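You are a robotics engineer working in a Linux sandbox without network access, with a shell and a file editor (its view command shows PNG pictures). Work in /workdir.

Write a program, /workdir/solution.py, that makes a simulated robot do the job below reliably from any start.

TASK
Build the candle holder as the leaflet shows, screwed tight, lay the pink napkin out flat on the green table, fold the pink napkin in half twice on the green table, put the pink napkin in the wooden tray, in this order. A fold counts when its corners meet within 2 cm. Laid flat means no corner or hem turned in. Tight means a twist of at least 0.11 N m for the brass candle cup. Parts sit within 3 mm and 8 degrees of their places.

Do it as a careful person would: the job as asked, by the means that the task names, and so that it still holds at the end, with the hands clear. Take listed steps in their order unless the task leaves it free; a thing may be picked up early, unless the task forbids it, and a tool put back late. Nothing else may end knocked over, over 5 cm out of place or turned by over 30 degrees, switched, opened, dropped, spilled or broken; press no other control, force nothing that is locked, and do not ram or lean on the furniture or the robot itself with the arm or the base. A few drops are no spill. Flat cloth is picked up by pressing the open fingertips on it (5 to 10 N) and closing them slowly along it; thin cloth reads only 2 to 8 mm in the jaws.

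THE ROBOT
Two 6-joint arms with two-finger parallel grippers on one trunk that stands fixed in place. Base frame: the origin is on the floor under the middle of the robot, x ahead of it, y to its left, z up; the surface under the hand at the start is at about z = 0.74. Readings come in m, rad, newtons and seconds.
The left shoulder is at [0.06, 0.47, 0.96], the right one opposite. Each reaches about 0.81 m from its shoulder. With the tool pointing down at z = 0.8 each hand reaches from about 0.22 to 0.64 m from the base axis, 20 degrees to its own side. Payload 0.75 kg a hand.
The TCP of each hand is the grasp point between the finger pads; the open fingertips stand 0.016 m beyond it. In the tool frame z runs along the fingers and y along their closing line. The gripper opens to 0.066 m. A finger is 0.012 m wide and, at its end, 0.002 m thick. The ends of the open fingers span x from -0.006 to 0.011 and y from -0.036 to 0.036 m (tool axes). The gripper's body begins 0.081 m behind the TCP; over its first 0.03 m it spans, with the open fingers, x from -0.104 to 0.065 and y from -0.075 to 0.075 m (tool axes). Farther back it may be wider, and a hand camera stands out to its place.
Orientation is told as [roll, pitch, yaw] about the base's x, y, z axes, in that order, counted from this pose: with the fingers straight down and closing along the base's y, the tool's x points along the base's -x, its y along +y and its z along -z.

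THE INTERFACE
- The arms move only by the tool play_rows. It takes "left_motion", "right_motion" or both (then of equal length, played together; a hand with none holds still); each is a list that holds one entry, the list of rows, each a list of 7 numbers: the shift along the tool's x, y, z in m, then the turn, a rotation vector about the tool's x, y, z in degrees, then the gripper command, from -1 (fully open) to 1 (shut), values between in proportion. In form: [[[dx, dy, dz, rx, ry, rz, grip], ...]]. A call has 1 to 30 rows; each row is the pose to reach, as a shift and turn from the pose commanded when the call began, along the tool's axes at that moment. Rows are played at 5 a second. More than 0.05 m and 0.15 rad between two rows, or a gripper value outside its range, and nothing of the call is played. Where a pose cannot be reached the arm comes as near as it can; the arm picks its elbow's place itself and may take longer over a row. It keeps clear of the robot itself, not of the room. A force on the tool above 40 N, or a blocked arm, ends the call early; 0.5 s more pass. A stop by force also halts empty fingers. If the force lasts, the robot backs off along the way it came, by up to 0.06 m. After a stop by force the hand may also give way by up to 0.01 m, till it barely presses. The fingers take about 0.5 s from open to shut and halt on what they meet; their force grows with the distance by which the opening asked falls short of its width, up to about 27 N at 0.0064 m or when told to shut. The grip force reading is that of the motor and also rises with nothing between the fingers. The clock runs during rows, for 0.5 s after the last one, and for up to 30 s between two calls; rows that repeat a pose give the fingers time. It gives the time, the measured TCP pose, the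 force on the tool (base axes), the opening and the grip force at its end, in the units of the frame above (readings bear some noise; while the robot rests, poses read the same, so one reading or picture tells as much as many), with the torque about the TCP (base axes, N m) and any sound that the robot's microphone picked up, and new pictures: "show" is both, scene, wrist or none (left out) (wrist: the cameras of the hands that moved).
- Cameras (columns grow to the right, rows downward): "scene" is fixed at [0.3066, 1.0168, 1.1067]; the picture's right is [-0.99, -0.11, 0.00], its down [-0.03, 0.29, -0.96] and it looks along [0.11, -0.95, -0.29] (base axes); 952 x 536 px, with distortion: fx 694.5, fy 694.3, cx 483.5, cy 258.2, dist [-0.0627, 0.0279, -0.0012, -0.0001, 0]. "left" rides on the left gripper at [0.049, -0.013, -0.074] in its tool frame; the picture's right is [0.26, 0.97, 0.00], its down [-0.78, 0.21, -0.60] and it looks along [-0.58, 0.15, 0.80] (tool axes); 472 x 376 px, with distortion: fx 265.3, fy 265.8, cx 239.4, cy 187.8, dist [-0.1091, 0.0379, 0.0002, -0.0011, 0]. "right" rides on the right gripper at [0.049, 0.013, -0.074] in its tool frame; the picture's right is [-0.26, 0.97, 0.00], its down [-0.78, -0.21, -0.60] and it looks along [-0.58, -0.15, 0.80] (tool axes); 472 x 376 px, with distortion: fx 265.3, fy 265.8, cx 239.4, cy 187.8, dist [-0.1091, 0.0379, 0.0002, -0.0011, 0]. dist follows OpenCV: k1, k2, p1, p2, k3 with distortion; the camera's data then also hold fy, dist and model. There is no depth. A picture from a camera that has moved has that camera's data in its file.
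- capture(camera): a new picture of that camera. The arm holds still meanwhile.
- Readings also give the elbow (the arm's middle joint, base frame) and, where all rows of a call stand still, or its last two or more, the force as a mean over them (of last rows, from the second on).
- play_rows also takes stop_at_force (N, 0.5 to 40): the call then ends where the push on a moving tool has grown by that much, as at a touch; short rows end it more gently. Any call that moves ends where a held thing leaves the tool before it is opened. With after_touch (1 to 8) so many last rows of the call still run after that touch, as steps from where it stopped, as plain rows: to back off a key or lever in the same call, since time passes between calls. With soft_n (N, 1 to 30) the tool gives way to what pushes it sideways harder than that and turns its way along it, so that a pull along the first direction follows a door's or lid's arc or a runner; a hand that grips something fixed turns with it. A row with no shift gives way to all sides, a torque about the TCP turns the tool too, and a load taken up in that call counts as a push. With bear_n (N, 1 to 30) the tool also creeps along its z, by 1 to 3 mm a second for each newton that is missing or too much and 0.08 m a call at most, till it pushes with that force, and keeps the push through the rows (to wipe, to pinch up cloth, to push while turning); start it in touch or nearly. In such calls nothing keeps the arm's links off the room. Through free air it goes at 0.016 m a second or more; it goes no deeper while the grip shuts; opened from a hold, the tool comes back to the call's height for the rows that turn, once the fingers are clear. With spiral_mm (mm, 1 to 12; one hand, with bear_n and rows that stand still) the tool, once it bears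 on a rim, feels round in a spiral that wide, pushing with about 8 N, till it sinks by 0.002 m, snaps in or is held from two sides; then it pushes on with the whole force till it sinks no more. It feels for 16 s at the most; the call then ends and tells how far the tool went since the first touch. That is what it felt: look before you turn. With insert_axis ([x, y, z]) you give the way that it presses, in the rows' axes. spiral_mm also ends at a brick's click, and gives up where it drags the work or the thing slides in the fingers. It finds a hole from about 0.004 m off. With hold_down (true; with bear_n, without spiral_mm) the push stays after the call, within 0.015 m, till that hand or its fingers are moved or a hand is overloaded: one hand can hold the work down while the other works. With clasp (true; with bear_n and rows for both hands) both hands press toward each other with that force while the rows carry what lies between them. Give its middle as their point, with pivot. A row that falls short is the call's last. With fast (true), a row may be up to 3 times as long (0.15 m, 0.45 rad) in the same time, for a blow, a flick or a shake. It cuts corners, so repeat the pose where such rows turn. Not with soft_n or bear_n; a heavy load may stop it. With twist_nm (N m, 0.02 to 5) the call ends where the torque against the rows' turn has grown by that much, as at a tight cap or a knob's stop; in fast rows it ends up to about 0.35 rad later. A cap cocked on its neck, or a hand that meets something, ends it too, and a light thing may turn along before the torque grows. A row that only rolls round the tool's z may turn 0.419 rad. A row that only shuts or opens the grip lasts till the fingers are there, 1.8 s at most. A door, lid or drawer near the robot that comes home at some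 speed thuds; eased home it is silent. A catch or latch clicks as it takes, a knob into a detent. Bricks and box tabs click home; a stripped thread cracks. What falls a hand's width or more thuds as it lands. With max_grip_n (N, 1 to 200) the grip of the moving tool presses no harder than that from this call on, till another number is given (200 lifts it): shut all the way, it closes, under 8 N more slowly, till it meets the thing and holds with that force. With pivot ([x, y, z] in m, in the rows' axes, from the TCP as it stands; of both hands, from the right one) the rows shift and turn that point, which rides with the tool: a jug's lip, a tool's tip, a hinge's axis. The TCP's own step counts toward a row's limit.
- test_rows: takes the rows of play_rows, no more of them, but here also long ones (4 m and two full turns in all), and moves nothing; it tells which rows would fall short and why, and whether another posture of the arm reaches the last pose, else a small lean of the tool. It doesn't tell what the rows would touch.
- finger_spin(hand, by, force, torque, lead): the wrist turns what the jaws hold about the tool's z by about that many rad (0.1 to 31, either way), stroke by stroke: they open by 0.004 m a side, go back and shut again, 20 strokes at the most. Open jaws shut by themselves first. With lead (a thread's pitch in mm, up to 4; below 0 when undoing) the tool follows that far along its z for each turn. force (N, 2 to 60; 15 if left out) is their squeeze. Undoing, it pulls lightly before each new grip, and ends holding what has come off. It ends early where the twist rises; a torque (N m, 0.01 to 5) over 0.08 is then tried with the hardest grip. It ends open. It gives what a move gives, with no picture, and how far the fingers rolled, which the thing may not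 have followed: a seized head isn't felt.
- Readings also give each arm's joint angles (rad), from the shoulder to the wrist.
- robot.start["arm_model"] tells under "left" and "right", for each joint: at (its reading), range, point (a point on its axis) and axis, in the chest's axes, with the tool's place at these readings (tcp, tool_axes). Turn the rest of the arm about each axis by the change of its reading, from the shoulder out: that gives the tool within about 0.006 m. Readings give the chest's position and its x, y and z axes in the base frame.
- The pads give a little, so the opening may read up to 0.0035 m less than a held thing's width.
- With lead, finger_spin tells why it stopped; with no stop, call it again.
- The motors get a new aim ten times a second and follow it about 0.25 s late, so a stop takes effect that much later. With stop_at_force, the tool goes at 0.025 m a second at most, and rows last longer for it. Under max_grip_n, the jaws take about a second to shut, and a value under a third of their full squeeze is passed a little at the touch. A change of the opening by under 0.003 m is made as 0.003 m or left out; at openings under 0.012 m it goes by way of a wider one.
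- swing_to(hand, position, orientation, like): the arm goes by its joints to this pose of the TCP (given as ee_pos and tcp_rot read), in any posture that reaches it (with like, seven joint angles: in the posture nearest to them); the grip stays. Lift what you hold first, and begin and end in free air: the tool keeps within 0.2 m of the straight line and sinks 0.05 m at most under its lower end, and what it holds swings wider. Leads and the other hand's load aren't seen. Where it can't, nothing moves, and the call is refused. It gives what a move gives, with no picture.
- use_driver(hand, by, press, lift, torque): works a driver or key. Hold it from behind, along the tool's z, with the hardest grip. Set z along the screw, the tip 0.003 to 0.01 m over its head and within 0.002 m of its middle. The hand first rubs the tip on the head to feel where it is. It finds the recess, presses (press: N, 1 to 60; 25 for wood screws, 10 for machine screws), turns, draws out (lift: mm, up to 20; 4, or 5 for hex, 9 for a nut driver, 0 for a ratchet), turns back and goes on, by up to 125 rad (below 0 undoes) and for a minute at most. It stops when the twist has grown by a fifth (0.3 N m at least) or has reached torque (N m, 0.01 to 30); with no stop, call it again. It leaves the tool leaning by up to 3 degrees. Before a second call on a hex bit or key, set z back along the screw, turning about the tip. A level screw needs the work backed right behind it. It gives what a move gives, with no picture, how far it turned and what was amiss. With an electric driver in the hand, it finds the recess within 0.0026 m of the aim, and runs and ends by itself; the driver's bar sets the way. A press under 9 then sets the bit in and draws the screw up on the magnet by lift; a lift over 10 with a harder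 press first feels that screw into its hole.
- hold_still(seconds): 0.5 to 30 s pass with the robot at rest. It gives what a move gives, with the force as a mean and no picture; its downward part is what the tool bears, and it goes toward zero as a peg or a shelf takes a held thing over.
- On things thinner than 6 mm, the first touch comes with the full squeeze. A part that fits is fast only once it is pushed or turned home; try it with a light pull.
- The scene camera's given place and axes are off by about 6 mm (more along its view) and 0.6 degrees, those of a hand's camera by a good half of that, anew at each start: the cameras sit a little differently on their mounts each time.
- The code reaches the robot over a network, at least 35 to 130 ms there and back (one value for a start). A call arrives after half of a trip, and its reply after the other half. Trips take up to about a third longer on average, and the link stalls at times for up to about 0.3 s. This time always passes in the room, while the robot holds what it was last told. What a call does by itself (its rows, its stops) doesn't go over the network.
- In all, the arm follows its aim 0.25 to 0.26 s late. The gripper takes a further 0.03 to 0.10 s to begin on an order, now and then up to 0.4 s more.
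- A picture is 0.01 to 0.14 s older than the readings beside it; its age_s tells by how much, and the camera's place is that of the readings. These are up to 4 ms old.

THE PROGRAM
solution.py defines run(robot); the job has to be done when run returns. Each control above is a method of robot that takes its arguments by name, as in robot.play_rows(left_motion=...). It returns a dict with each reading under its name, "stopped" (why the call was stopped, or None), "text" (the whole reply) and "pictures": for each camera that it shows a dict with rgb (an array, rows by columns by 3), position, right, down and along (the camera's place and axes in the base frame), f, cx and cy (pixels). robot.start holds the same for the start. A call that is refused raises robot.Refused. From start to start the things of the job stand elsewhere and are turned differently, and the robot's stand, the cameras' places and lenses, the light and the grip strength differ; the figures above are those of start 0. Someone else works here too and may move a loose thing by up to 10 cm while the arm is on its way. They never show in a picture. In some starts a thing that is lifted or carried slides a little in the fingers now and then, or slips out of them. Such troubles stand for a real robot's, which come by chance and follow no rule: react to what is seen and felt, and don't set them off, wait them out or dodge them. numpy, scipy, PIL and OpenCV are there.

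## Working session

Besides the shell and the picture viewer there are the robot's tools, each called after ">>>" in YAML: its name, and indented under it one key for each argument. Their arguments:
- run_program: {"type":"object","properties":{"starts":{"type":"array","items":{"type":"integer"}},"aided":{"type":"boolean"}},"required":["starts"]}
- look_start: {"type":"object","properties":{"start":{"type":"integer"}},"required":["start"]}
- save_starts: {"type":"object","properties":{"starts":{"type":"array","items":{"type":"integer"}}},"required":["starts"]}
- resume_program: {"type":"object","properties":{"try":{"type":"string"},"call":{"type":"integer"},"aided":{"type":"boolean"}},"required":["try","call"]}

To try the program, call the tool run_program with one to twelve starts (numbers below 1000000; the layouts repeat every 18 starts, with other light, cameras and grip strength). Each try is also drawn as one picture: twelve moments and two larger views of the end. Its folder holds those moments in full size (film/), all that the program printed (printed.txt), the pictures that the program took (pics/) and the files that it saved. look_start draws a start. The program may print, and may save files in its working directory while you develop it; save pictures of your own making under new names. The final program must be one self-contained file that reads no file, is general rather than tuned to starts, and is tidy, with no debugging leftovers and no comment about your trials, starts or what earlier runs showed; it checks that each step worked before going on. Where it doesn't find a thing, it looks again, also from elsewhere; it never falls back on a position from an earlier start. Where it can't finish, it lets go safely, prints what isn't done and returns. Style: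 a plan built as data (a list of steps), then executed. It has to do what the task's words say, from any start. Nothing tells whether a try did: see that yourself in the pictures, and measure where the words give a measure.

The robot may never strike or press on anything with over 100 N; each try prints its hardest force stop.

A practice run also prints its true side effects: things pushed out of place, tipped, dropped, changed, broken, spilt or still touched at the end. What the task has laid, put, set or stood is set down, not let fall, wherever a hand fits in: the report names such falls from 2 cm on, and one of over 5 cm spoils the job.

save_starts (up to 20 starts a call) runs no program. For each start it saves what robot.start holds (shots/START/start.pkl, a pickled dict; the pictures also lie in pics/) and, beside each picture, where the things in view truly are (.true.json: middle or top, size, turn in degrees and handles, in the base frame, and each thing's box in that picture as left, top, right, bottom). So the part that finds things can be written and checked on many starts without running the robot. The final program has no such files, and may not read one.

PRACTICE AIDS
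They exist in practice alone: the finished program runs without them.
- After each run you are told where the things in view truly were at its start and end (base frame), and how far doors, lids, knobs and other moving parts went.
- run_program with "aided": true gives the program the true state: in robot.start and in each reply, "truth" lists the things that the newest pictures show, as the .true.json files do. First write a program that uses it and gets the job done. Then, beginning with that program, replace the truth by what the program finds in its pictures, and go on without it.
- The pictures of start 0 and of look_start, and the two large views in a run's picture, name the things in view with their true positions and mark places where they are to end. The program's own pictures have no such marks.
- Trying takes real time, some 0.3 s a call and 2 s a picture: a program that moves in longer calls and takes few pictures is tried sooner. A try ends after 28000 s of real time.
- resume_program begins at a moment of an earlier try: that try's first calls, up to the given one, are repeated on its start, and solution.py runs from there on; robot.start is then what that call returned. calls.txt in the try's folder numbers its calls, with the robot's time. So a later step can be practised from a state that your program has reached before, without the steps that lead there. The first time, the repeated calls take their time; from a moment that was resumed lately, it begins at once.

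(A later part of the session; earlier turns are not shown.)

```bash
cd /workdir; sed -n 268,378p src/65_napkin.py
```

```text
            self.unpinch(end, HEM_GAP)
            raise Again("the fingers have not got both layers")
        return span

    def unpinch(self, poses, gap):
        """Open the fingers on the table, so that they spread again what they have gathered."""
        self.body.follow({arm: [pose] * 2 for arm, pose in poses.items()}, press=[2, 4])
        self.body.still(poses, [grip_for(width) for width in np.linspace(0.014, gap + 0.004, 8)], max_grip_n=200)
        self.rise(poses)

    def carry(self, path, speed, rest=0):
        """Carry the cloth through a list of {arm: pose}. Tells whether each hand still has it."""
        if self.body.move(legs(path), speed=speed, rest=rest):
            self.body.move(legs(path[-1:]), speed=speed)
        say("W carried", [arm.width for arm in path[0]], dev_corners(self.body))
        return min(arm.width for arm in path[0]) > EMPTY

    def release(self, arms, shift):
        self.body.still(arms, [grip_for(0.015), grip_for(0.025)], max_grip_n=200)
        self.body.move({arm: [(arm.pos + np.r_[shift, 0.004], arm.rot)] for arm in arms}, speed=0.06)
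        self.rise(arms)

    def drag(self, start, end, gap=0, press=2.5, speed=0.06):
        """Press the fingers on the cloth and slide it over the table."""
        self.come_down(start, gap, press)
        say("W down", [(1000 * (arm.pos - pose[0])).round() for arm, pose in start.items()], [arm.force.round() for arm in start])
        for _ in range(3):
            self.body.move(legs([end]), speed=speed, press=press)
            say("W slid", [(1000 * (arm.pos - pose[0])).round() for arm, pose in end.items()], [arm.force.round() for arm in start])
            if max(norm((pose[0] - arm.pos)[:2]) for arm, pose in end.items()) < 0.004:
                break
        self.rise(end)

    def tug(self, places, shift):
        """Slide the napkin with one hand, by the first of these places where a hand can do that."""
        for xy in places:
            poses = min((self.plan([{arm: Station(at(xy + share * shift, 0.001), math.pi / 2, 0, 0.6)} for share in (0, 1)])
                         for arm in self.body.arms), key=lambda plan: plan[0])[1]
            if poses:
                say("W tug", xy, shift)
                return self.drag(*poses)
        raise Failed("the napkin is out of reach")

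    # Steps

    def uncover(self):
        """Pull the napkin off any part that lies under it."""
        for part in PARTS:
            xy = self.room.places[part]
            for _ in range(3):
                cloth = self.napkin.map.xy[self.napkin.map.anywhere(is_pink) & grown(self.napkin.mask, -5)]
                far = np.linalg.norm(cloth - xy, axis=1)
                if far.min() > part.radius + 0.003:
                    break
                way = unit(self.napkin.centre - xy)
                order = np.argsort(np.linalg.norm(cloth - xy - way * (part.radius + 0.03), axis=1))
                self.tug(cloth[order[:3000:300]], 0.06 * way)
                self.look()
        park(self.body)

    def choose_site(self):
        """Find the square where the napkin is to be laid out."""
        def work(site):
            return ([self.hem_stations(site, hem, HEM_SPAN) for hem in (NEAR, FAR)]
                    + [[self.corner_stations(square(*site), diagonal)] for diagonal in (0, 1)])

        self.site = next(self.sites((SIDE / 2, SIDE / 2), 0.05, [(0.412, 0, 0)], work), None)
        say("W site", self.site)
        if not self.site:
            raise Failed("there is no room to lay out the napkin")

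    def hems(self):
        """What may be hems, the likeliest first: a cost, the way it faces and the steps along the rim to its ends."""
        stale = {hem: 0.6 * (self.swept[-1] == hem) + 3 * (self.swept[-2:] == [hem] * 2) for hem in (NEAR, FAR)}
        return sorted((stale[hem] - score, hem, first, last) for hem in stale
                      for score, first, last in self.napkin.hems(hem * toward(self.site[1])))

    def plan_sweep(self, hems, over=False):
        """The way and the poses to sweep the napkin out, or over, by the first of these hems that is in reach; or None."""
        arms, napkin, (centre, angle) = self.body.arms, self.napkin, self.site
        level = angle + math.pi / 2
        for (cost, hem, first, last), swing in itertools.product(hems, (0, 0.3, 0.6)):
            margins, places, lines = napkin.spots(first, last, hem)
            middle, chord, way = places.mean(0), places[0] - places[1], -hem if over else hem
            turned = wrap(heading(chord) - level)
            askew = turned + np.array([wrap(heading(hem * line) - heading(chord)) for line in lines])
            askew -= np.clip(askew, -swing, swing)
            stations = [{arm: Station(at(xy, 0.001), level + own) for arm, xy, own in zip(arms, places, askew)}]
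            if any(self.room.floor_at(xy, level + own) != 0 for xy, own in zip(places, askew)) or not self.plan(stations)[1]:
                continue
            span = np.clip(min((last - first) * napkin.map.step + 0.013, SIDE) - margins.sum() - HEM_GAP, 0.175, HEM_SPAN)
            start, end = middle - 0.015 * hem * toward(angle + turned), (middle + centre - 0.21 * way * toward(angle)) / 2
            for share, slack in ((0, 0.45), (0.5, 0.6), (1, 0.6)):
                wide = span + (1 - share) * min(norm(chord) + 0.02 - span, 0)
                stations.append(in_line(arms, start + share * (end - start), toward(level + (1 - share) * turned), wide, 0.07 + 0.2 * share, 0, 0, slack))
                for arm, own in zip(arms, askew):
                    stations[-1][arm].closing = level + (1 - share) * (own + turned) / 2
            poses = self.plan(stations + self.hem_stations(self.site, way, span))[1]
            if poses:
                say("W sweep", hem, last - first, swing, round(turned, 2), round(-cost, 2), (1000 * margins).round().astype(int).tolist(), *places, "over" * over)
                for arm, own in zip(arms, askew):      # a leaning hand holds the pinched ridge up or down
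                    ridge = poses[0][arm][1].T @ np.r_[across(hem * toward(level + own)), 0]
                    for held in poses[-7:-4]:
                        held[arm] = raised(held[arm], -0.032 * (held[arm][1] @ ridge)[2])
                return way, poses
        return None

    def stretch(self, hem, first, last):
        """Draw the ends of a hem apart and more nearly abreast, so that both hands can take it."""
        left, right = self.napkin.spots(first, last, hem)[1]
        middle, line = (left + right) / 2, unit(left - right)
```

```bash
cd /workdir; cat src/55_holder.py
```

```text
# --------------------------------------------------------------------------------------------
# Building the candle holder
# --------------------------------------------------------------------------------------------

class Builder:
    """The left hand's work on the candle holder."""

    def __init__(self, body, room):
        self.body, self.room, self.arm = body, room, body.left
        self.held = None        # the part in the fingers
        self.middle = None      # the middle of its underside, in tool axes
        self.axis = None        # and its axis
        self.level = 0.0        # how much higher than it is the holder's place feels to the hand

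    def go(self, *path, **options):
        return self.body.go(self.arm, *path, **options)

    def over(self, xy, height, rot):
        """The pose near this orientation that has the fingertips at this height over a place."""
        return self.arm.reaching(at(xy, height), rot) or (at(xy, height) - TIP * rot[:, 2], rot)

    def fly(self, pose, **options):
        """Take the empty hand over everything on the table to a pose."""
        height = max(height for _, _, height in self.room.things()) + 0.035
        here = self.arm.pose
        if norm(pose[0][:2] - here[0][:2]) > 0.02 or norm(turn_of(pose[1] @ here[1].T)) > 0.3:
            if self.arm.tip[2] < TABLE_Z + height - 0.01:
                self.go(self.over(self.arm.tip, height, here[1]))
            self.body.travel({self.arm: raised(pose, max(0, TABLE_Z + height + TIP - pose[0][2]))}, **options)
        self.go(pose, **options)

    def crowding(self, part, pos, rot):
        """For poses with the fingers round a part: how hemmed in the hand is; infinite where it cannot go."""
        arm = self.arm
        outward = 0.015 * unit((pos - arm.shoulder) * [1, 1, 0])
        hand = [hand_box((pos, rot)), Box(pos + rot @ [0.003, 0, 0], rot, (0.012, part.gap / 2 + 0.008, TIP)),
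                Box(pos + rot @ [0, 0, -0.05], rot, (0.03, part.gap / 2 + 0.022, 0.034))]
        open_to_it = arm.reaches(pos, rot) & arm.reaches(pos + outward + 0.04 * UP, rot) & (hand[0].gap(TABLE) > 0)
        cost = np.where(open_to_it, 0.1 * arm.wrist(pos, rot)[:, 5] ** 2, np.inf)
        for box in self.room.boxes(part):
            cost += 400 * np.maximum(0.012 - np.min([own.gap(box) for own in hand], 0), 0)
        return cost

    def grasp_pose(self, part, xy, view=None):
        """The most upright pose that has the fingertips down round a standing part, clear of its neighbours."""
        yaws, leans = np.meshgrid(np.radians(np.arange(-90, 91, 10)), np.arange(-10, 17) * 0.05)
        rot = np.array([attitude(self.arm.bearing(xy) + yaw, lean) for yaw, lean in zip(yaws.flat, leans.flat)])
        pos = at(xy, part.ledge + 0.005) - rot @ [0.001, 0, TIP - 0.005]
        cost = self.crowding(part, pos, rot) + 6 * np.abs(leans).ravel()
        if view and part.ledge == 0:
            tips = [at(xy) + rot @ [x, y * part.gap / 2, 0] for x in (-0.008, 0, 0.012) for y in (-1.1, -0.9, 0.9, 1.1)]
            cost += 3 * view.sample(is_cloth(view.tint).astype(np.float32), np.array(tips)).mean(0)
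        return cheapest(cost, pos, rot, "the " + part.name + " is out of reach")

    def search(self, part):
        """Look for a part over the whole left half of the table."""
        views = []
        for x, y, yaw in ((0.28, 0.40, -0.3), (0.42, 0.42, -1.0), (0.42, 0.25, -0.2), (0.30, 0.18, -0.6), (0.36, 0.05, 0.2)):
            self.fly(self.over((x, y), 0.22, attitude(yaw)), grip=-1)
            views.append(self.body.view(self.arm))
        xy, fit = find_part(views, part.patch, (0.48, 0.22), 0.38, 0.003, others=self.room.others(part))
        say("W search", part.name, xy, fit)
        if fit < 0.3:
            raise Again("the " + part.name + " is not to be seen")
        self.room.places[part] = xy

    def sight(self, part):
        """Hover over a part until it is seen standing right under the hand. Returns the pose to take it in."""
        view, others = None, self.room.others(part)
        for _ in range(8):
            xy = self.room.places[part]
            rot = self.grasp_pose(part, xy, view)[1]
            self.fly(self.over(xy, 0.11, rot), grip=-1)
            view = self.body.view(self.arm)
            found, fit = find_part([view], part.patch, xy, 0.015, others=others)
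            if fit < 0.5:
                found, fit = find_part([view], part.patch, xy, 0.12, 0.002, others=others)
            axis = UP
            if fit > 0.35 and part.profile:
                found, axis, fit = find_stance(view, part, found, others)
            say("W sight", part.name, found, axis[2], round(fit, 2), true_of(self.body, part) - np.r_[found, 0])
            if fit < 0.35:
                self.search(part)
                continue
            self.room.places[part] = found
            pose = self.grasp_pose(part, found, view)
            if norm(found - xy) < 0.012 and axis[2] == 0:
                self.stand_up(part, found, axis)
            elif norm(found - xy) < 0.012 and norm(turn_of(pose[1] @ rot.T)) < 0.4:
                return pose
        raise Again("the " + part.name + " is not where it was seen")

    def sink(self, pose, heights):
        """Come down to a pose by these heights over it, mending the hand's drift at each."""
        for height in heights:
            self.body.follow({self.arm: [between(self.arm.pose, raised(pose, height), 0.6), raised(pose, height)]})
        for _ in range(3):
            if norm((pose[0] - self.arm.pos)[:2]) > 0.0009:
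                self.body.follow({self.arm: [raised(pose, heights[-1])]})

    def shut(self, part):
        """Shut the fingers on a part. Tells whether it is in them; if not, they open again."""
        arm = self.arm
        self.body.still([arm], [grip_for(width) for width in np.linspace(arm.width, part.width - 0.003, 4)[1:]] + [1])
        say("W grip", part.name, arm.width, arm.force)
        if not -0.005 < arm.width - part.width < 0.003:
            self.body.still([arm], [grip_for(part.gap)])
            return False
        self.held = part
        return True

    def close_on(self, part, pose, above, hold, foot, axis):
        """From above a pose, feel for its ledge with the fingertips, rise by hold and grip the part."""
        arm, body = self.arm, self.body
        body.still([arm], [grip_for(part.gap)])
        self.sink(pose, [above - 0.005])
        self.go(raised(pose, 0.003), speed=0.05)
        body.follow({arm: [raised(pose, -0.001)] * 2}, press=2.0)
        level = arm.pos[2] - pose[0][2]
        say("W touch", part.name, arm.pos - pose[0], arm.force)
        if level > 0.007:
            self.go(raised(pose, above))
            raise Again("a finger came down on something beside the " + part.name)
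        body.follow({arm: [raised(pose, level + hold * share) for share in (0, 0.4, 0.8, 1, 1, 1)]})
        if hold > 0.005:
            body.settle({arm: raised(pose, level + hold)}, within=0.0015, tries=2)
        self.note_hold(foot + level * UP, axis)
        if not self.shut(part):
            raise Again("the " + part.name + " is not in the fingers")

    def note_hold(self, foot, axis):
        """Note how a part with this underside and axis sits between the fingers."""
        self.axis = unit(self.arm.rot.T @ axis * [1, 0, 1])
        self.middle = self.arm.rot.T @ (foot - self.arm.pos) * [1, 0, 1]

    def take(self, part):
        """Find a part and grip it where it stands."""
        pose, seen = self.sight(part), self.room.places[part]
        above = part.height - part.ledge + 0.012
        self.go(raised(pose, above), grip=-1)
        view = self.body.view(self.arm)
        xy, fit = find_stance(view, part, seen, self.room.others(part))[::2] if part.profile else find_part([view], part, seen, 0.012)
        say("W near", part.name, xy, round(fit, 2), xy - seen, true_of(self.body, part) - np.r_[xy, 0])
        if fit < 0.3 or norm(xy - seen) > 0.008:
            raise Again("the " + part.name + " has moved")
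        self.close_on(part, (pose[0] + np.r_[xy - seen, 0], pose[1]), above, part.hold - part.ledge, at(xy), UP)
        if part is CUP:
            self.centre_grip()

    def centre_grip(self):
        """Grip the part anew where it stands, if it sits so near an edge of the pads that it could spring out."""
        arm, part, seen = self.arm, self.held, self.see_held()
        off, foot = (seen - self.middle)[0], arm.pos + arm.rot @ seen
        if abs(off) > 0.003:
            self.held = None
            self.body.still([arm], [grip_for(part.gap)])
            self.body.settle({arm: (arm.pos + off * arm.rot[:, 0] * [1, 1, 0], arm.rot)}, tries=2)
            self.note_hold(foot, UP)
            if not self.shut(part):
                raise Again("the " + part.name + " is not in the fingers")

    def stand_up(self, part, xy, axis):
        """Grip a part that has fallen over aslant from its top end, and set it down upright.

        Where the wrist cannot lean that way, grip it from above and only lay it crosswise to the arm.
        """
        arm = self.arm
        ways = [(way, lean) for way in (1, -1) for lean in (0, 0.65, 0.7, 0.75, 0.8, 0.85, 0.9, 0.95)]
        rot = np.array([attitude(heading(-way * axis), way * lean) for way, lean in ways])
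        grasp = at(xy, part.radius) + axis * (part.hold + 0.005 - part.height / 2)
        lowest = np.minimum(0.008 * rot[:, 2, :1], -0.002 * rot[:, 2, :1])
        pos = grasp - rot[:, :, 2] * (TIP + (part.radius + lowest) / rot[:, 2, 2:])
        cost = self.crowding(part, pos, rot) + [4 * abs(lean - 0.8 - 0.1 * way) for way, lean in ways]
        pose = cheapest(cost, pos, rot, "the " + part.name + " lies out of reach")
        self.fly(raised(pose, 0.045), grip=-1)
        seen, pointing, fit = find_stance(self.body.view(arm), part, xy, self.room.others(part))
        say("W lying", part.name, seen, pointing, fit, seen - xy, pose[1][:, 2])
        if norm(seen - xy) > 0.01 or pointing @ axis < 0.9:
            raise Again("the " + part.name + " does not lie as it seemed to")
        self.close_on(part, (pose[0] + np.r_[seen - xy, 0], pose[1]), 0.045, 0.0005, at(seen, part.radius) - axis * part.height / 2, axis)
        if pose[1][2, 2] < -0.99:
            spot = self.spots_near(part)[0]
            crosswise = arm.pos[2] * UP + np.r_[spot, 0], attitude(arm.bearing(spot) + math.copysign(math.pi / 2, arm.q[5]))
            height = max(height for _, _, height in self.room.things(part)) + 0.015
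            self.carry(raised(arm.pose, height), raised(crosswise, height), crosswise, speed=0.1)
            self.room.places[part] = spot
            self.let_go()
        else:
            self.put_aside()

    def held_at(self):
        return self.arm.pos + self.arm.rot @ self.middle

    def see_held(self):
        """Where the held part seems to sit in the fingers, in tool axes."""
        thought = self.held_at()
        xy, fit = find_part([self.body.view(self.arm)], self.held, thought, 0.012, 0.0004, thought[2] - TABLE_Z)
        say("W hand", self.held.name, self.arm.rot.T @ np.r_[xy - thought[:2], 0], round(fit, 2))
        if fit < 0.3:
            raise Again("the " + self.held.name + " sits askew in the fingers")
        return self.middle + self.arm.rot.T @ np.r_[xy - thought[:2], 0] * [1, 0, 1]

    def holding(self, xy, base, yaw):
        """The pose that has the held part upright, with its underside at this height over a place."""
        rot = attitude(yaw)
        swing = np.cross(rot @ self.axis, UP)
        rot = turn(unit(swing) * math.asin(norm(swing))) @ rot
        return at(xy, base) - rot @ self.middle, rot

    def check_held(self):
        if self.arm.width < self.held.width - 0.005:
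            part, self.held = self.held, None
            self.room.places[FOOT if part in self.room.built else part] = self.held_at()[:2]
            raise Again("the " + part.name + " has slipped out")

    def carry(self, *path, **options):
        """Move with the held part, and make sure that it is still there."""
        for _ in range(3):
            stopped = self.go(*path, **options)
            self.check_held()
            if not stopped:
                return
            path = path[-1:]
        raise Again("the arm is held up")

    def bring(self, xy, base, yaw):
        """Carry the held part over whatever is in the way, to a height over a place."""
        arm, part, start = self.arm, self.held, self.held_at()
        radius = COLLAR.radius if part in self.room.built else max(part.radius, 0.045)
        line = np.linspace(start[:2], xy, 30)
        height = max([0.012] + [height + 0.012 for place, own, height in self.room.things(part)
                                if np.linalg.norm(line - place, axis=1).min() < own + radius])
        path = [self.holding(start, height, yaw_of(arm.rot)), self.holding(xy, height, yaw)]
        if (arm.rot @ self.axis)[2] > 0.9 and arm.follows(*path):
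            self.carry(path[0], speed=0.08)
            self.carry(path[1], self.holding(xy, base, yaw), speed=0.15)
            return
        height = max(height for _, _, height in self.room.things()) + 0.04
        self.carry(raised(arm.pose, height), speed=0.1)
        self.body.travel({arm: self.holding(xy, height, yaw)}, speed=0.15)
        self.check_held()
        self.carry(self.holding(xy, height, yaw), self.holding(xy, base, yaw), speed=0.1)

    def let_go(self):
        """Open the fingers a little and lift them off the part."""
        arm, part = self.arm, self.held
        self.body.follow({arm: [arm.pose] * 2})
        self.body.still([arm], [grip_for(width) for width in np.linspace(part.width, part.gap, 3)])
        self.held = None
        self.go(raised(arm.pose, part.height - part.hold + 0.015), speed=0.08)

    def put(self, spots):
        """Set the held part down at one of these spots, the earlier the better. Returns the table's felt height."""
        arm, part = self.arm, self.held
        yaws = np.radians(np.arange(-180, 180, 20))
        poses = [self.holding(xy, 0, arm.bearing(xy) + yaw) for xy in spots for yaw in yaws]
        pos, rot = map(np.array, zip(*poses))
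        cost = self.crowding(part, pos, rot) + 0.03 * np.repeat(np.arange(len(spots)), len(yaws))
        pos, rot = cheapest(cost + 0.1 * np.abs(arm.wrist(pos, rot)[:, 5] - arm.q[5]), pos, rot, "no free spot is in reach")
        xy, yaw = (pos + rot @ self.middle)[:2], yaw_of(rot)
        self.bring(xy, 0.012, yaw)
        self.carry(self.holding(xy, 0.002, yaw), speed=0.03)
        self.body.follow({arm: [self.holding(xy, -0.002, yaw)] * 2}, press=2.0)
        place = self.held_at()
        say("W put", part.name, place, arm.force, rot[:, 2])
        self.room.places[FOOT if part in self.room.built else part] = place[:2]
        self.let_go()
        return place[2] - TABLE_Z

    def spots_near(self, part):
        here, radius = self.held_at()[:2], COLLAR.radius if part in self.room.built else max(part.radius, 0.045)
        return self.room.free_spots(self.arm, part, radius, lambda xy: -np.linalg.norm(xy - here, axis=1))

    def put_aside(self):
        if self.held:
            self.put(self.spots_near(self.held))

    def sites(self, part):
        """Spots for the holder: as far from the napkin's side of the table as there is room."""
        here = self.room.places[FOOT]
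        return self.room.free_spots(self.arm, part, COLLAR.radius, lambda xy: xy[:, 1] - 0.25 * np.linalg.norm(xy - here, axis=1))

    def set_foot(self):
        self.take(FOOT)
        self.level = self.put(self.sites(FOOT))
        self.room.built.append(FOOT)

    def find_stud(self, part):
        """Find the stud by a part on it, from opposite sides so that the errors of the views cancel."""
        arm, base = self.arm, part.seat + self.level
        for _ in range(3):
            xy, views = self.room.places[FOOT], []
            self.fly(self.over(xy, max(0.105, base + part.height + 0.02), attitude(arm.bearing(xy) + math.pi / 2)), grip=-1)
            for swing in (0, math.pi):
                if swing:
                    self.body.roll(arm, swing)
                views.append(self.body.view(arm))
            (a, fit_a), (b, fit_b) = (find_part([view], part, xy, 0.02, 0.0005, base) for view in views)
            say("W stack", part.name, (a + b) / 2, a - b, round(min(fit_a, fit_b), 2), true_of(self.body, part) - np.r_[(a + b) / 2, 0])
            if min(fit_a, fit_b) > 0.5 and norm(a - b) < 0.008 and norm(a + b - 2 * xy) < 0.025:
                self.room.places[FOOT] = (a + b) / 2
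                return True
            xy, fit = find_part(views, part, xy, 0.13, 0.002, base)
            if fit < 0.4 or part not in self.room.built:
                return False
            self.room.places[FOOT] = xy
        return False

    def look_at_holder(self):
        """Find the holder anew, by the uppermost of its broad parts."""
        if not self.find_stud([part for part in self.room.built if not part.profile][-1]):
            raise Again("the holder is not to be seen")

    def holder_is_below(self):
        """Whether the holder shows past the held part."""
        part, covers = (COLLAR, (is_red, is_brass)) if COLLAR in self.room.built else (FOOT, (is_teal,))
        xy, fit = find_part([self.body.view(self.arm)], part, self.room.places[FOOT], 0.01, 0.002, part.seat + self.level, covers)
        say("W check", xy - self.room.places[FOOT], round(fit, 2))
        return fit > 0.25

    def over_stud(self, part):
        return norm(self.room.places[part] - self.room.places[FOOT]) < 0.01

    def enter(self, part, rim):
        """Take a part to the holder and start it over the stud's top or into the cup's mouth, at the height rim."""
        arm, body = self.arm, self.body
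        self.take(part)
        if self.axis[2] > -0.999:
            self.put_aside()
            self.take(part)
        seen = self.see_held()
        if part is not CANDLE:      # too little of it shows between the fingers
            self.middle = seen
        xy, start, rim = self.room.places[FOOT], self.held_at()[:2], rim + self.level
        yaw = arm.bearing(xy)
        self.bring(xy + min(0.11, norm(start - xy)) * unit(start - xy), rim + 0.02, yaw)
        if norm(self.see_held() - seen) > (0.009 if part is CANDLE else 0.003):
            raise Again("the " + part.name + " has shifted in the fingers")
        self.carry(self.holding(xy, rim + 0.02, yaw), speed=0.12)
        if not self.holder_is_below():
            raise Again("the holder has moved")
        pose = self.holding(xy, rim, yaw)
        self.sink(pose, [0.012, 0.007, 0.004])
        self.check_held()
        body.view(arm)
        say("W above", "true off", true_of(body, part) - true_of(body, FOOT) - np.r_[self.held_at()[:2] - xy, self.held_at()[2] - TABLE_Z - self.level], "believed", self.held_at() - at(xy, rim))
        self.carry(raised(pose, -0.006), speed=0.02, rest=1)
        say("W tried", self.held_at() - at(xy, rim), arm.force)
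        if self.held_at()[2] > TABLE_Z + rim - 0.003:
            body.still([arm], [1] * 5, bear_n=5, spiral_mm=4)
            say("W spiral", self.held_at() - at(xy, rim), arm.force)
        off = self.held_at() - at(xy, rim)
        if off[2] > -0.003 or norm(off[:2]) > 0.009 or (part is CUP and off[2] < -0.011):
            self.carry(raised(pose, 0.025), speed=0.05)
            raise Again("the " + part.name + " does not go on")

    def seat(self, part, rim):
        """Put a part on the holder, lower it until it rests, and see that it sits there."""
        if not self.over_stud(part):
            self.enter(part, rim)
            xy, yaw = self.held_at()[:2], yaw_of(self.arm.rot)
            self.carry(self.holding(xy, part.seat + self.level + 0.002, yaw), speed=0.04)
            self.body.follow({self.arm: [self.holding(xy, part.seat + self.level - 0.001, yaw)] * 2}, press=2.0)
            level = self.held_at()[2] - TABLE_Z - part.seat
            say("W seat", part.name, round(level - self.level, 4), round(level, 4), self.arm.force)
            if level - self.level > 0.006:
                self.carry(self.holding(xy, rim + self.level + 0.025, yaw), speed=0.04)
                raise Again("the " + part.name + " does not come to rest in its place")
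            self.room.places[FOOT] = self.room.places[part] = self.held_at()[:2]
            self.level = level
            self.let_go()
        if not self.find_stud(part):
            self.search(part)
            raise Again("the " + part.name + " is not in its place")
        self.room.built.append(part)

    def thread(self, part):
        self.seat(part, FOOT.height)

    def stand_candle(self):
        self.seat(CANDLE, CUP.seat + CUP.height)

    def bear_down(self, force):
        self.body.follow({self.arm: [self.arm.pose] * 2}, press=force)

    def grip_cup(self, xy):
        """With open fingers round the cup on its stud, take hold of it well above the dish."""
        pose = at(xy, self.level + CUP.seat + 0.002 + CUP.hold + TIP), attitude(yaw_of(self.arm.rot))
        self.body.settle({self.arm: pose}, tries=2)
        if self.shut(CUP):
            return
        self.look_at_holder()
        if norm(self.room.places[FOOT] - xy) > 0.008:
            self.room.places[CUP] = self.room.places[FOOT]
            raise Again("the holder has moved")
        self.search(CUP)
        raise Again("the candle cup has left the stud")

    def screw_cup(self):
        """Screw the cup down, bearing on it so that the foot does not turn along, until the twist is high."""
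        arm, body, turned, slipped = self.arm, self.body, 0.0, 0
        if self.over_stud(CUP):
            xy = self.room.places[FOOT]
            self.fly(self.over(xy, 0.105, attitude(arm.bearing(xy))), grip=grip_for(CUP.gap))
            self.grip_cup(xy)
            turned = 8.0
        else:
            self.enter(CUP, FOOT.height)
        for _ in range(18):
            if arm.q[5] < -1.7:
                self.held, xy = None, arm.pos[:2]
                self.room.places[FOOT] = self.room.places[CUP] = xy
                self.bear_down(0)
                body.still([arm], [grip_for(CUP.width + 0.01)] * 2)
                body.roll(arm, arm.q[5] - 2.6)
                self.grip_cup(xy)
            self.bear_down(6 if turned < 17 else 9)
            before = arm.q[5]
            stopped = body.roll(arm, min(2.2, arm.q[5] + 2.1), 0.12, twist_nm=0.08)
            turned += before - arm.q[5]
            body.view(arm)
            say("W turn", round(turned, 2), arm.torque[2], arm.force[2], round(arm.tip[2] - TABLE_Z, 4), true_of(body, CUP), [body.robot.truth.get(n, {}).get("yaw") for n in ("birch foot", "brass candle cup")])
            if stopped and turned > 8:
                self.bear_down(10)
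                stopped = body.roll(arm, 0.45, 0.03, twist_nm=0.16)
                body.view(arm)
                say("W tight", bool(stopped), arm.torque[2], arm.force[2], [body.robot.truth.get(n, {}).get("yaw") for n in ("birch foot", "brass candle cup")])
                slipped += turned > 17
                if (stopped or slipped == 3) and abs(arm.width - CUP.width) < 0.005:
                    break
        else:
            self.let_go()
            raise Failed("the candle cup does not get tight")
        self.bear_down(0)
        self.room.places[FOOT] = arm.pos[:2]
        self.room.built.append(CUP)
        self.note_hold(at(arm.pos, self.level), UP)

    def clear_holder(self):
        """Move the holder by its cup if that leaves more room for the napkin, and let go of it."""
        if self.held:
            sites = self.sites(CUP)
            if sites[0][1] > self.room.places[FOOT][1] + 0.03:
                self.level = self.put(sites)
            else:
                self.let_go()
        self.look_at_holder()

    def recover(self):
        """After a mishap, set down what is held and make sure where the holder stands."""
        self.put_aside()
        if self.room.built and not any(self.over_stud(part) for part in PARTS if part not in self.room.built):
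            self.look_at_holder()
```

```bash
cd /workdir; cat src/20_robot.py; cat src/40_seeing.py
```

```text
# --------------------------------------------------------------------------------------------
# Arms and cameras
# --------------------------------------------------------------------------------------------

class Arm:
    """One arm: its kinematics, the errors of its readings, and its last state."""

    JOINTS = [0, 1, 3, 4, 5, 6]
    UPPER_ARM = 0.306
    FOREARM = 0.3
    HAND = 0.2          # from the wrist to the TCP
    REACH = 0.588       # from the shoulder to the wrist, a little short of a stretched elbow
    LOWEST = 0.06       # the elbow stays this far over the shoulder, short of that joint's stop
    SAG = np.array([0, 0.04, 0.023, 0.035, 0.05, 0])                    # rad a joint gives per metre of the hand's lever
    GIVE = np.array([0.007, 0.0038, 0.0029, 0.012, 0.012, 0])           # rad a joint gives per N m
    STICK = np.array([0.0042, 0.0098, 0.0078, 0.001, 0.001, 0.003])     # rad a joint trails its command, for friction

    def __init__(self, name, start):
        model = start["arm_model"][name]
        self.name = name
        self.side = 1 if name == "left" else -1
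        self.base = np.array(start["chest position"])
        self.axes = np.array([unit(model["axis"][j]) for j in self.JOINTS])
        self.points = np.array(model["point"])[self.JOINTS]
        self.zero = np.array(model["at"])[self.JOINTS]
        self.limits = np.array(model["range"])[self.JOINTS]
        self.tcp = np.array(model["tcp"])
        left, _, right = np.linalg.svd(np.array(model["tool_axes"]).T)
        self.tool = left @ right
        self.shoulder = self.base + self.points[1]
        self.offsets = np.zeros(6)      # true joint angles less their readings
        self.mount = np.zeros(6)        # the camera's shift on its mount and its turn about the fingertips
        self.table = np.zeros(3)        # the table's colour in the camera
        self.lead = np.zeros(6)         # how far each joint's command is ahead of it
        self.load = np.zeros(6)         # and how much farther, to press the tool down
        self.aim = np.zeros(6)          # the joint angles that the last row was meant to reach
        self.read(start)
        self.grip = grip_for(self.width)
        self.resync()

    def chain(self, q):
        """Joint axes, points on them, and the tool's position and orientation at these angles."""
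        rot, pos, axes, points = np.eye(3), self.base, [], []
        for axis, point, angle in zip(self.axes, self.points, q - self.zero):
            axes.append(rot @ axis)
            points.append(rot @ point + pos)
            rot = rot @ turn(axis * angle)
            pos = points[-1] - rot @ point
        return np.array(axes), np.array(points), rot @ self.tcp + pos, rot @ self.tool

    def solve(self, pos, rot, q):
        """Joint angles near q that put the tool at this pose, or as near to it as they get."""
        for _ in range(40):
            axes, points, now_pos, now_rot = self.chain(q)
            miss = np.r_[pos - now_pos, turn_of(rot @ now_rot.T)]
            if np.abs(miss).max() < 2e-6:
                break
            jacobian = np.c_[np.cross(axes, now_pos - points), axes].T
            step = np.linalg.solve(jacobian.T @ jacobian + 1e-5 * np.eye(6), jacobian.T @ miss)
            q = q + step * min(1.0, 0.3 / max(np.abs(step).max(), 1e-9))
            q[2] = max(q[2], self.limits[2, 0] + 0.1)
        return q

    def read(self, reply):
        roll, pitch, yaw = reply[self.name + "_tcp_rot"]
        rot = turn([0, 0, yaw]) @ turn([0, pitch, 0]) @ turn([roll, 0, 0]) @ DOWN
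        self.reading = (np.array(reply[self.name + "_ee_pos"]), rot)
        self.q = self.solve(*self.reading, np.array(reply[self.name + "_joint angles"])[self.JOINTS])
        self.width = reply[self.name + "_width"]
        self.force = np.array(reply.get(self.name + "_mean force", reply[self.name + "_force"]))
        self.torque = np.array(reply[self.name + "_torque"])

    def sag(self, q):
        axes, points, tcp, tool = self.chain(q)
        return self.SAG * np.cross(axes, tcp - 0.09 * tool[:, 2] - points)[:, 2]

    def resync(self):
        """Reckon the commanded orientation, along whose axes rows are told, from the reading."""
        self.commanded = self.chain(self.q + self.sag(self.q))[3]

    def slacken(self):
        """Take it that the command lies where the arm has come to rest."""
        self.lead, self.load = np.zeros(6), np.zeros(6)

    @property
    def pose(self):
        """Where the tool truly is."""
        return self.chain(self.q + self.offsets)[2:]

    @property
    def pos(self):
        return self.pose[0]

    @property
    def rot(self):
        return self.pose[1]

    @property
    def tip(self):
        pos, rot = self.pose
        return pos + TIP * rot[:, 2]

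    def forearm(self, wrist):
        """The elbow's axis and the forearm's direction, with the wrist at this place or these places."""
        line = wrist - self.shoulder
        far = np.linalg.norm(line, axis=-1, keepdims=True)
        hinge = unit(np.cross(UP, line))
        bend = np.arccos(np.clip((self.FOREARM ** 2 + far ** 2 - self.UPPER_ARM ** 2) / (2 * self.FOREARM * far), -1, 1))
        return hinge, (np.cos(bend) * line + np.sin(bend) * np.cross(hinge, line)) / far

    def wrist(self, pos, rot):
        """The wrist's place, the forearm's roll and the wrist's pitch and roll, for a pose or for poses."""
        closing, pointing = rot[..., 1], rot[..., 2]
        place = pos - self.HAND * pointing
        hinge, forearm = self.forearm(place)
        axis = np.cross(forearm, pointing)
        angles = [np.arctan2(dot(np.cross(hinge, axis), forearm), dot(hinge, axis)),
                  np.arctan2(np.linalg.norm(axis, axis=-1), dot(forearm, pointing)),
                  np.arctan2(dot(np.cross(axis, closing), pointing), dot(axis, closing))]
        return np.concatenate([place, np.stack(angles, -1)], -1)

    def pose_of(self, wrist):
        """The pose that belongs to a wrist's place and angles."""
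        hinge, forearm = self.forearm(wrist[:3])
        axis = turn(forearm * wrist[3]) @ hinge
        pointing = turn(axis * wrist[4]) @ forearm
        closing = turn(pointing * wrist[5]) @ axis
        return wrist[:3] + self.HAND * pointing, np.stack([np.cross(closing, pointing), closing, pointing], 1)

    def glide(self, a, b, share):
        """The pose a share of the way from a to b, with the wrist on a straight line and its joints turning evenly."""
        return self.pose_of((1 - share) * self.wrist(*a) + share * self.wrist(*b))

    def reaches(self, pos, rot):
        """Whether a pose is in reach and clear of the stand, with the wrist not straight and no joint near a stop."""
        wrist = self.wrist(pos, rot)
        far = np.linalg.norm(wrist[..., :3] - self.shoulder, axis=-1)
        elbow = wrist[..., :3] - self.FOREARM * self.forearm(wrist[..., :3])[1] - self.shoulder
        clear = ((pos[..., 0] > 0.225) | (pos[..., 2] > 0.9)) & (hand_box((pos, rot)).gap(STAND) > 0)
        return (clear & (far > 0.22) & (far < self.REACH) & (elbow[..., 2] > self.LOWEST) & (np.abs(wrist[..., 3]) < 1.45)
                & (wrist[..., 4] > 0.3) & (wrist[..., 4] < 2.0) & (np.abs(wrist[..., 5]) < 2.9))

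    def follows(self, *path):
        """Whether every pose along these straight legs is in reach, with no wrist roll past its stop."""
        poses = [between(a, b, share) for a, b in zip(path, path[1:]) for share in np.linspace(0, 1, 7)]
        return (all(self.reaches(*pose) for pose in poses)
                and np.abs(np.diff([self.wrist(*pose)[5] for pose in poses])).max() < 2)

    def bearing(self, xy):
        return heading(np.asarray(xy)[:2] - self.shoulder[:2])

    def leaning(self, tip, yaw, most=0.8):
        """The most upright pose that puts the fingertips at tip with this yaw, or None."""
        for lean in np.arange(0, most + 0.001, 0.025):
            rot = attitude(yaw, lean)
            if self.reaches(tip - TIP * rot[:, 2], rot):
                return tip - TIP * rot[:, 2], rot
        return None

    def reaching(self, tip, rot, most=1.25):
        """The pose with the fingertips at tip that is tilted least from rot, outward, to be in reach; or None."""
        hinge = np.r_[-across(toward(self.bearing(tip))), 0]
        for tilt in np.arange(0, most + 0.001, 0.025):
            tilted = turn(hinge * tilt) @ rot
            if self.reaches(tip - TIP * tilted[:, 2], tilted):
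                return tip - TIP * tilted[:, 2], tilted
        return None

    def rows(self, poses, grips, presses):
        """The rows that lead through these true poses with these downward forces.

        Each joint is led by what its friction holds back and by what it gives under the force. Rows count
        from the last command, which the readings give away only while the tool presses on nothing.
        """
        q, lead, rows = self.aim if self.load.any() else self.q, self.lead, []
        start = self.chain(q + self.sag(q) + lead + self.load)[2:]
        if not self.load.any() and norm(turn_of(self.commanded @ start[1].T)) > 0.06:
            self.resync()
        turned_at = q + self.load
        for pose, grip, press in zip(poses, grips, presses):
            q = self.solve(*pose, q + self.offsets) - self.offsets
            axes, points, tcp, tool = self.chain(q)
            self.load = -press * self.GIVE * np.cross(axes, tcp + TIP * tool[:, 2] - points)[:, 2]
            moves = np.abs(q + self.load - turned_at) > 0.0012
            lead = np.where(moves, self.STICK * np.sign(q + self.load - turned_at), lead)
            turned_at = np.where(moves, q + self.load, turned_at)
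            pos, rot = self.chain(q + self.sag(q) + lead + self.load)[2:]
            shift = self.commanded.T @ (pos - start[0])
            swing = self.commanded.T @ turn_of(rot @ start[1].T)
            rows.append([*shift, *np.degrees(swing), grip])
        self.aim, self.lead = q, lead
        return rows


def halved(rows):
    """The arms' rows, with more put in wherever a step would be too long."""
    table = np.array(list(rows.values()))
    while True:
        steps = np.diff(table[..., :6], axis=1, prepend=0)
        long = ((np.linalg.norm(steps[..., :3], axis=2) > 0.049) | (np.linalg.norm(steps[..., 3:], axis=2) > 8.4)).any(0)
        if not long.any():
            return dict(zip(rows, table))
        middles = table - np.pad(steps, ((0, 0), (0, 0), (0, 1))) / 2
        table = np.insert(table, np.flatnonzero(long), middles[:, long], axis=1)


def grip_for(width):
    """The gripper command for this gap."""
    return float(np.clip(1 - 2 * width / OPENING, -1, 1))


class View:
    """A picture with its camera. The place of a hand's camera follows that arm's calibration."""

    def __init__(self, picture, arm=None):
        self.rgb = np.ascontiguousarray(picture["rgb"])
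        self.size = np.array(self.rgb.shape[1::-1])
        self.matrix = np.array([[picture["f"], 0, picture["cx"]],
                                [0, picture.get("fy", picture["f"]), picture["cy"]], [0, 0, 1.0]])
        self.dist = np.array(picture.get("dist", np.zeros(5)), float)
        left, _, right = np.linalg.svd(np.stack([picture[k] for k in ("right", "down", "along")], 1))
        self.told = (np.array(picture["position"], float), left @ right)
        self.arm = arm
        if arm:
            self.joints = arm.chain(arm.q)
            self.width = arm.width
        self.place()

    def free(self):
        """The pixels that the fingers leave free."""
        return ~finger_mask(self, 4)

    def tint(self):
        """The log colours, less those of the table."""
        return log_colour(self.rgb) - self.arm.table

    def placed(self, offsets, mount):
        """The camera's pose, given these errors of the joints and of its mount."""
        axes, points, tcp, tool = self.joints
        tip, twist = tcp + TIP * tool[:, 2], turn(tool @ mount[3:])
        pos, rot = tip + twist @ (self.told[0] - tip) + tool @ mount[:3], twist @ self.told[1]
        for j in range(5, -1, -1):
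            swing = turn(axes[j] * offsets[j])
            pos, rot = points[j] + swing @ (pos - points[j]), swing @ rot
        return pos, rot

    def place(self):
        arm = self.arm
        self.pos, self.rot = self.placed(arm.offsets, arm.mount) if arm else self.told

    def project(self, points):
        """Pixels of base-frame points; far outside the picture for what the camera cannot see."""
        local = (np.asarray(points, float) - self.pos) @ self.rot
        flat = local[..., :2] / np.maximum(local[..., 2:], 1e-6)
        x, y = flat[..., 0], flat[..., 1]
        r2 = np.minimum(x * x + y * y, 4.0)
        k1, k2, p1, p2, k3 = self.dist
        gain = 1 + r2 * (k1 + r2 * (k2 + r2 * k3))
        u = x * gain + 2 * p1 * x * y + p2 * (r2 + 2 * x * x)
        v = y * gain + p1 * (r2 + 2 * y * y) + 2 * p2 * x * y
        pixels = np.stack([u, v], -1) * np.diag(self.matrix)[:2] + self.matrix[:2, 2]
        return np.where(r2[..., None] < 4.0, pixels, -1e4)

    def local_rays(self, pixels):
        pixels = np.asarray(pixels, float)
        flat = cv2.undistortPoints(pixels.reshape(-1, 1, 2), self.matrix, self.dist)[:, 0]
        rays = np.c_[flat, np.ones(len(flat))]
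        return (rays / np.linalg.norm(rays, axis=1, keepdims=True)).reshape(*pixels.shape[:-1], 3)

    def rays(self, pixels):
        return self.local_rays(pixels) @ self.rot.T

    def ground(self, pixels, height=0.0):
        """Where the rays of these pixels meet the level at this height over the table."""
        rays = self.rays(pixels)
        return self.pos + rays * ((TABLE_Z + height - self.pos[2]) / np.minimum(rays[..., 2:], -1e-3))

    def sample(self, image, points):
        """Values of an image of this view at the pixels of a 2-D array of points."""
        pixels = self.project(points).astype(np.float32)
        return cv2.remap(image, pixels[..., 0], pixels[..., 1], cv2.INTER_LINEAR)


class Body:
    """The robot's two arms, moved in true base-frame poses."""

    def __init__(self, robot):
        self.robot = robot
        self.left, self.right = self.arms = [Arm(name, robot.start) for name in ("left", "right")]
        self.reply = robot.start

    def take(self, reply):
        self.reply = reply
        for arm in self.arms:
            arm.read(reply)
        return reply

    def view(self, arm=None):
        """A new picture from an arm's camera, or from the scene camera."""
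        name = arm.name if arm else "scene"
        return View(self.robot.capture(camera=name)["pictures"][name], arm)

    def play(self, rows, **options):
        """Play rows, given for each arm; tells why the call was stopped, or None."""
        motions = {arm.name + "_motion": [np.array(own, float).tolist()] for arm, own in rows.items()}
        try:
            stopped = self.take(self.robot.play_rows(**motions, **options))["stopped"]
        except self.robot.Refused as refusal:
            for arm in rows:
                arm.slacken()
            raise Again(f"the robot refuses a move: {refusal}")
        for arm, own in rows.items():
            swing = np.radians(own[-1][3:6])
            arm.grip = own[-1][6]
            arm.commanded = arm.commanded @ turn(swing)
            if stopped and norm(swing) > 0.02:
                arm.resync()
        for arm in self.arms if stopped else ():
            arm.slacken()
        return stopped

    def follow(self, poses, grip=None, press=0.0, **options):
        """Move arms together through their poses, one a row. Grip and press are numbers or lists by row, for all or by arm."""
        def by_row(values, arm):
            return np.resize(values[arm] if isinstance(values, dict) else values, total)[part]

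        total = len(next(iter(poses.values())))
        size = math.ceil(total / math.ceil(total / 20))
        for first in range(0, total, size):
            part = slice(first, first + size)
            rows = {arm: arm.rows(own[part], by_row(arm.grip if grip is None else grip, arm), by_row(press, arm))
                    for arm, own in poses.items()}
            stopped = self.play(halved(rows), **options)
            if stopped:
                return stopped
            for arm, own in poses.items():
                if not arm.load.any():
                    arm.lead = np.clip(arm.aim + arm.lead - arm.q, -arm.STICK, arm.STICK)
                goal = own[part][-1]
                if norm(goal[0] - arm.pos) > 0.03 or norm(turn_of(goal[1] @ arm.rot.T)) > 0.2:
                    arm.slacken()
                    stopped = "the arm falls short"
                    say("W SHORT", arm.name, goal[0], arm.pos)
            if stopped:
                return stopped
        return None

    def move(self, paths, speed=0.2, rest=0, **options):
        """Move arms together along straight legs through their lists of poses, equal in number."""
        poses = {arm: [] for arm in paths}
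        last = {arm: arm.pose for arm in paths}
        for leg in zip(*paths.values()):
            goal = dict(zip(paths, leg))
            count = max(max(norm(goal[arm][0] - last[arm][0]) * 5 / speed,
                            norm(turn_of(goal[arm][1] @ last[arm][1].T)) / 0.11) for arm in paths)
            count = max(1, math.ceil(count))
            for arm in paths:
                poses[arm] += [between(last[arm], goal[arm], (k + 1) / count) for k in range(count)]
            last = goal
        return self.follow({arm: own + own[-1:] * rest for arm, own in poses.items()}, **options)

    def travel(self, goals, speed=0.25, **options):
        """Move arms through free air to their poses, however far their wrists have to turn."""
        starts = {arm: arm.pose for arm in goals}
        shares = np.linspace(0, 1, 9)
        paths = {arm: [arm.glide(starts[arm], goals[arm], share) for share in shares] for arm in goals}
        step = max(max(norm(b[0] - a[0]) * 5 / speed, norm(turn_of(b[1] @ a[1].T)) / 0.135)
                   for path in paths.values() for a, b in zip(path, path[1:]))
        count = max(1, math.ceil(8 * step))
        return self.follow({arm: [arm.glide(starts[arm], goals[arm], (k + 1) / count) for k in range(count)]
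                            for arm in goals}, **options)

    def go(self, arm, *path, **options):
        return self.move({arm: path}, **options)

    def still(self, arms, grips, **options):
        """Rows that only work the fingers."""
        return self.play({arm: [[0, 0, 0, 0, 0, 0, grip] for grip in grips] for arm in arms}, **options)

    def roll(self, arm, angle, step=0.4, grip=None, **options):
        """Turn only the last joint, by this much a row."""
        count = math.ceil(abs(angle) / step)
        arm.aim = arm.aim - np.r_[np.zeros(5), angle]
        grip = arm.grip if grip is None else grip
        return self.play({arm: [[0, 0, 0, 0, 0, math.degrees(angle) * (k + 1) / count, grip] for k in range(count)]}, **options)

    def settle(self, goals, within=0.001, tries=4):
        """Bring arms to their poses against the friction of their joints."""
        for _ in range(tries):
            off = {arm: [pose] for arm, pose in goals.items()
                   if norm(pose[0] - arm.pos) > within or norm(turn_of(pose[1] @ arm.rot.T)) > 12 * within}
            if not off:
                return True
            self.move(off, speed=0.1)
        return False


# --------------------------------------------------------------------------------------------
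# Seeing: colours, and the table top from above
# --------------------------------------------------------------------------------------------

def log_colour(rgb):
    """Red over green, blue over green and brightness, as logarithms."""
    logs = np.log(cv2.GaussianBlur(rgb.astype(np.float32), (0, 0), 0.6) + 4)
    return np.stack([logs[..., 0] - logs[..., 1], logs[..., 2] - logs[..., 1], logs.mean(2)], -1)


def table_colour(views):
    """The log colour of the green table, as the camera of these views renders it."""
    modes = []
    for view in views:
        colours = log_colour(view.rgb)[view.free]
        colours = colours[(colours[:, :2].sum(1) < -0.04) & (colours[:, 2] > np.percentile(colours[:, 2], 30))]
        if len(colours) > 5000:
            counts, reds, blues = np.histogram2d(colours[:, 0], colours[:, 1], 100, [[-0.5, 0.5]] * 2)
            i, j = np.unravel_index(cv2.GaussianBlur(counts, (0, 0), 1.5).argmax(), counts.shape)
            near = np.linalg.norm(colours[:, :2] - [reds[i] + 0.005, blues[j] + 0.005], axis=1) < 0.04
            modes.append(np.median(colours[near], 0))
    if not modes:
        raise Failed("the green table is not in view")
    return np.median(modes, 0).astype(np.float32)


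def near_colour(tint, first, last, within):
    """Which pixels lie within this distance of the stretch of hues from first to last."""
    line = np.subtract(last, first)
    share = np.clip((tint[..., :2] - first) @ line / max(line @ line, 1e-9), 0, 1)
    return np.linalg.norm(tint[..., :2] - first - share[..., None] * line, axis=-1) < within


def is_table(tint):
    return near_colour(tint, (0, 0), (0.02, 0), 0.07) & (tint[..., 2] > -0.9)


def is_pink(tint):
    return near_colour(tint, (0.38, 0.16), (0.5, 0.19), 0.065)


def is_cloth(tint):
    return near_colour(tint, (0.15, 0.07), (0.52, 0.19), 0.075) & (tint[..., 0] > 0.095) & (tint[..., 2] > -1.2)


def disc(radius):
    return cv2.getStructuringElement(cv2.MORPH_ELLIPSE, (2 * radius + 1,) * 2)


def grown(mask, radius):
    """The mask grown by this many pixels, or shrunk if they are below zero."""
    return (cv2.dilate if radius > 0 else cv2.erode)(mask.astype(np.uint8), disc(abs(radius))) > 0


class Map:
    """A square of a level over the table as seen from above; rows run along x and columns along y."""

    def __init__(self, views, centre, half, height=0.001, step=0.001):
        self.step, self.origin = step, np.asarray(centre)[:2] - half
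        count = round(2 * half / step)
        self.xy = self.origin + step * np.stack(np.mgrid[:count, :count], -1)
        points = np.dstack([self.xy, np.full((count, count), TABLE_Z + height)])
        self.tints = np.array([view.sample(view.tint, points) for view in views])
        self.seen = np.array([view.sample(view.free.astype(np.float32), points) > 0.99 for view in views])
        sharpness = np.array([(view.pos[2] - TABLE_Z) / np.linalg.norm(points - view.pos, axis=-1) ** 3 for view in views])
        self.best = (sharpness * self.seen).argmax(0)
        self.tint = np.take_along_axis(self.tints, self.best[None, ..., None], 0)[0]
        self.known = self.seen.any(0)

    def anywhere(self, test):
        """The pixels that pass a colour test in at least one view."""
        return np.any([test(tint) & seen for tint, seen in zip(self.tints, self.seen)], 0)

    def read(self, image, xy):
        """Values of an image of this map at an array of places."""
        pixels = (np.asarray(xy) - self.origin)[..., ::-1] / self.step
        values = pick(np.asarray(image, np.float32), pixels.reshape(1, -1, 2))
        return values.reshape(pixels.shape[:-1] + np.shape(image)[2:])

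    def outline(self, mask):
        """The places along the rim of the mask's largest patch, counterclockwise, one step apart."""
        contours = cv2.findContours(mask.astype(np.uint8), cv2.RETR_EXTERNAL, cv2.CHAIN_APPROX_NONE)[0]
        rim = self.origin + self.step * max(contours, key=cv2.contourArea)[:, 0, ::-1]
        if cv2.contourArea(rim.astype(np.float32), True) < 0:
            rim = rim[::-1]
        rim = sum(np.roll(rim, k, 0) for k in range(-2, 3)) / 5
        rim = np.r_[rim, rim[:1]]
        way = np.r_[0, np.cumsum(np.linalg.norm(np.diff(rim, axis=0), axis=1))]
        return np.stack([np.interp(np.arange(0, way[-1], self.step), way, rim[:, k]) for k in (0, 1)], 1)
```

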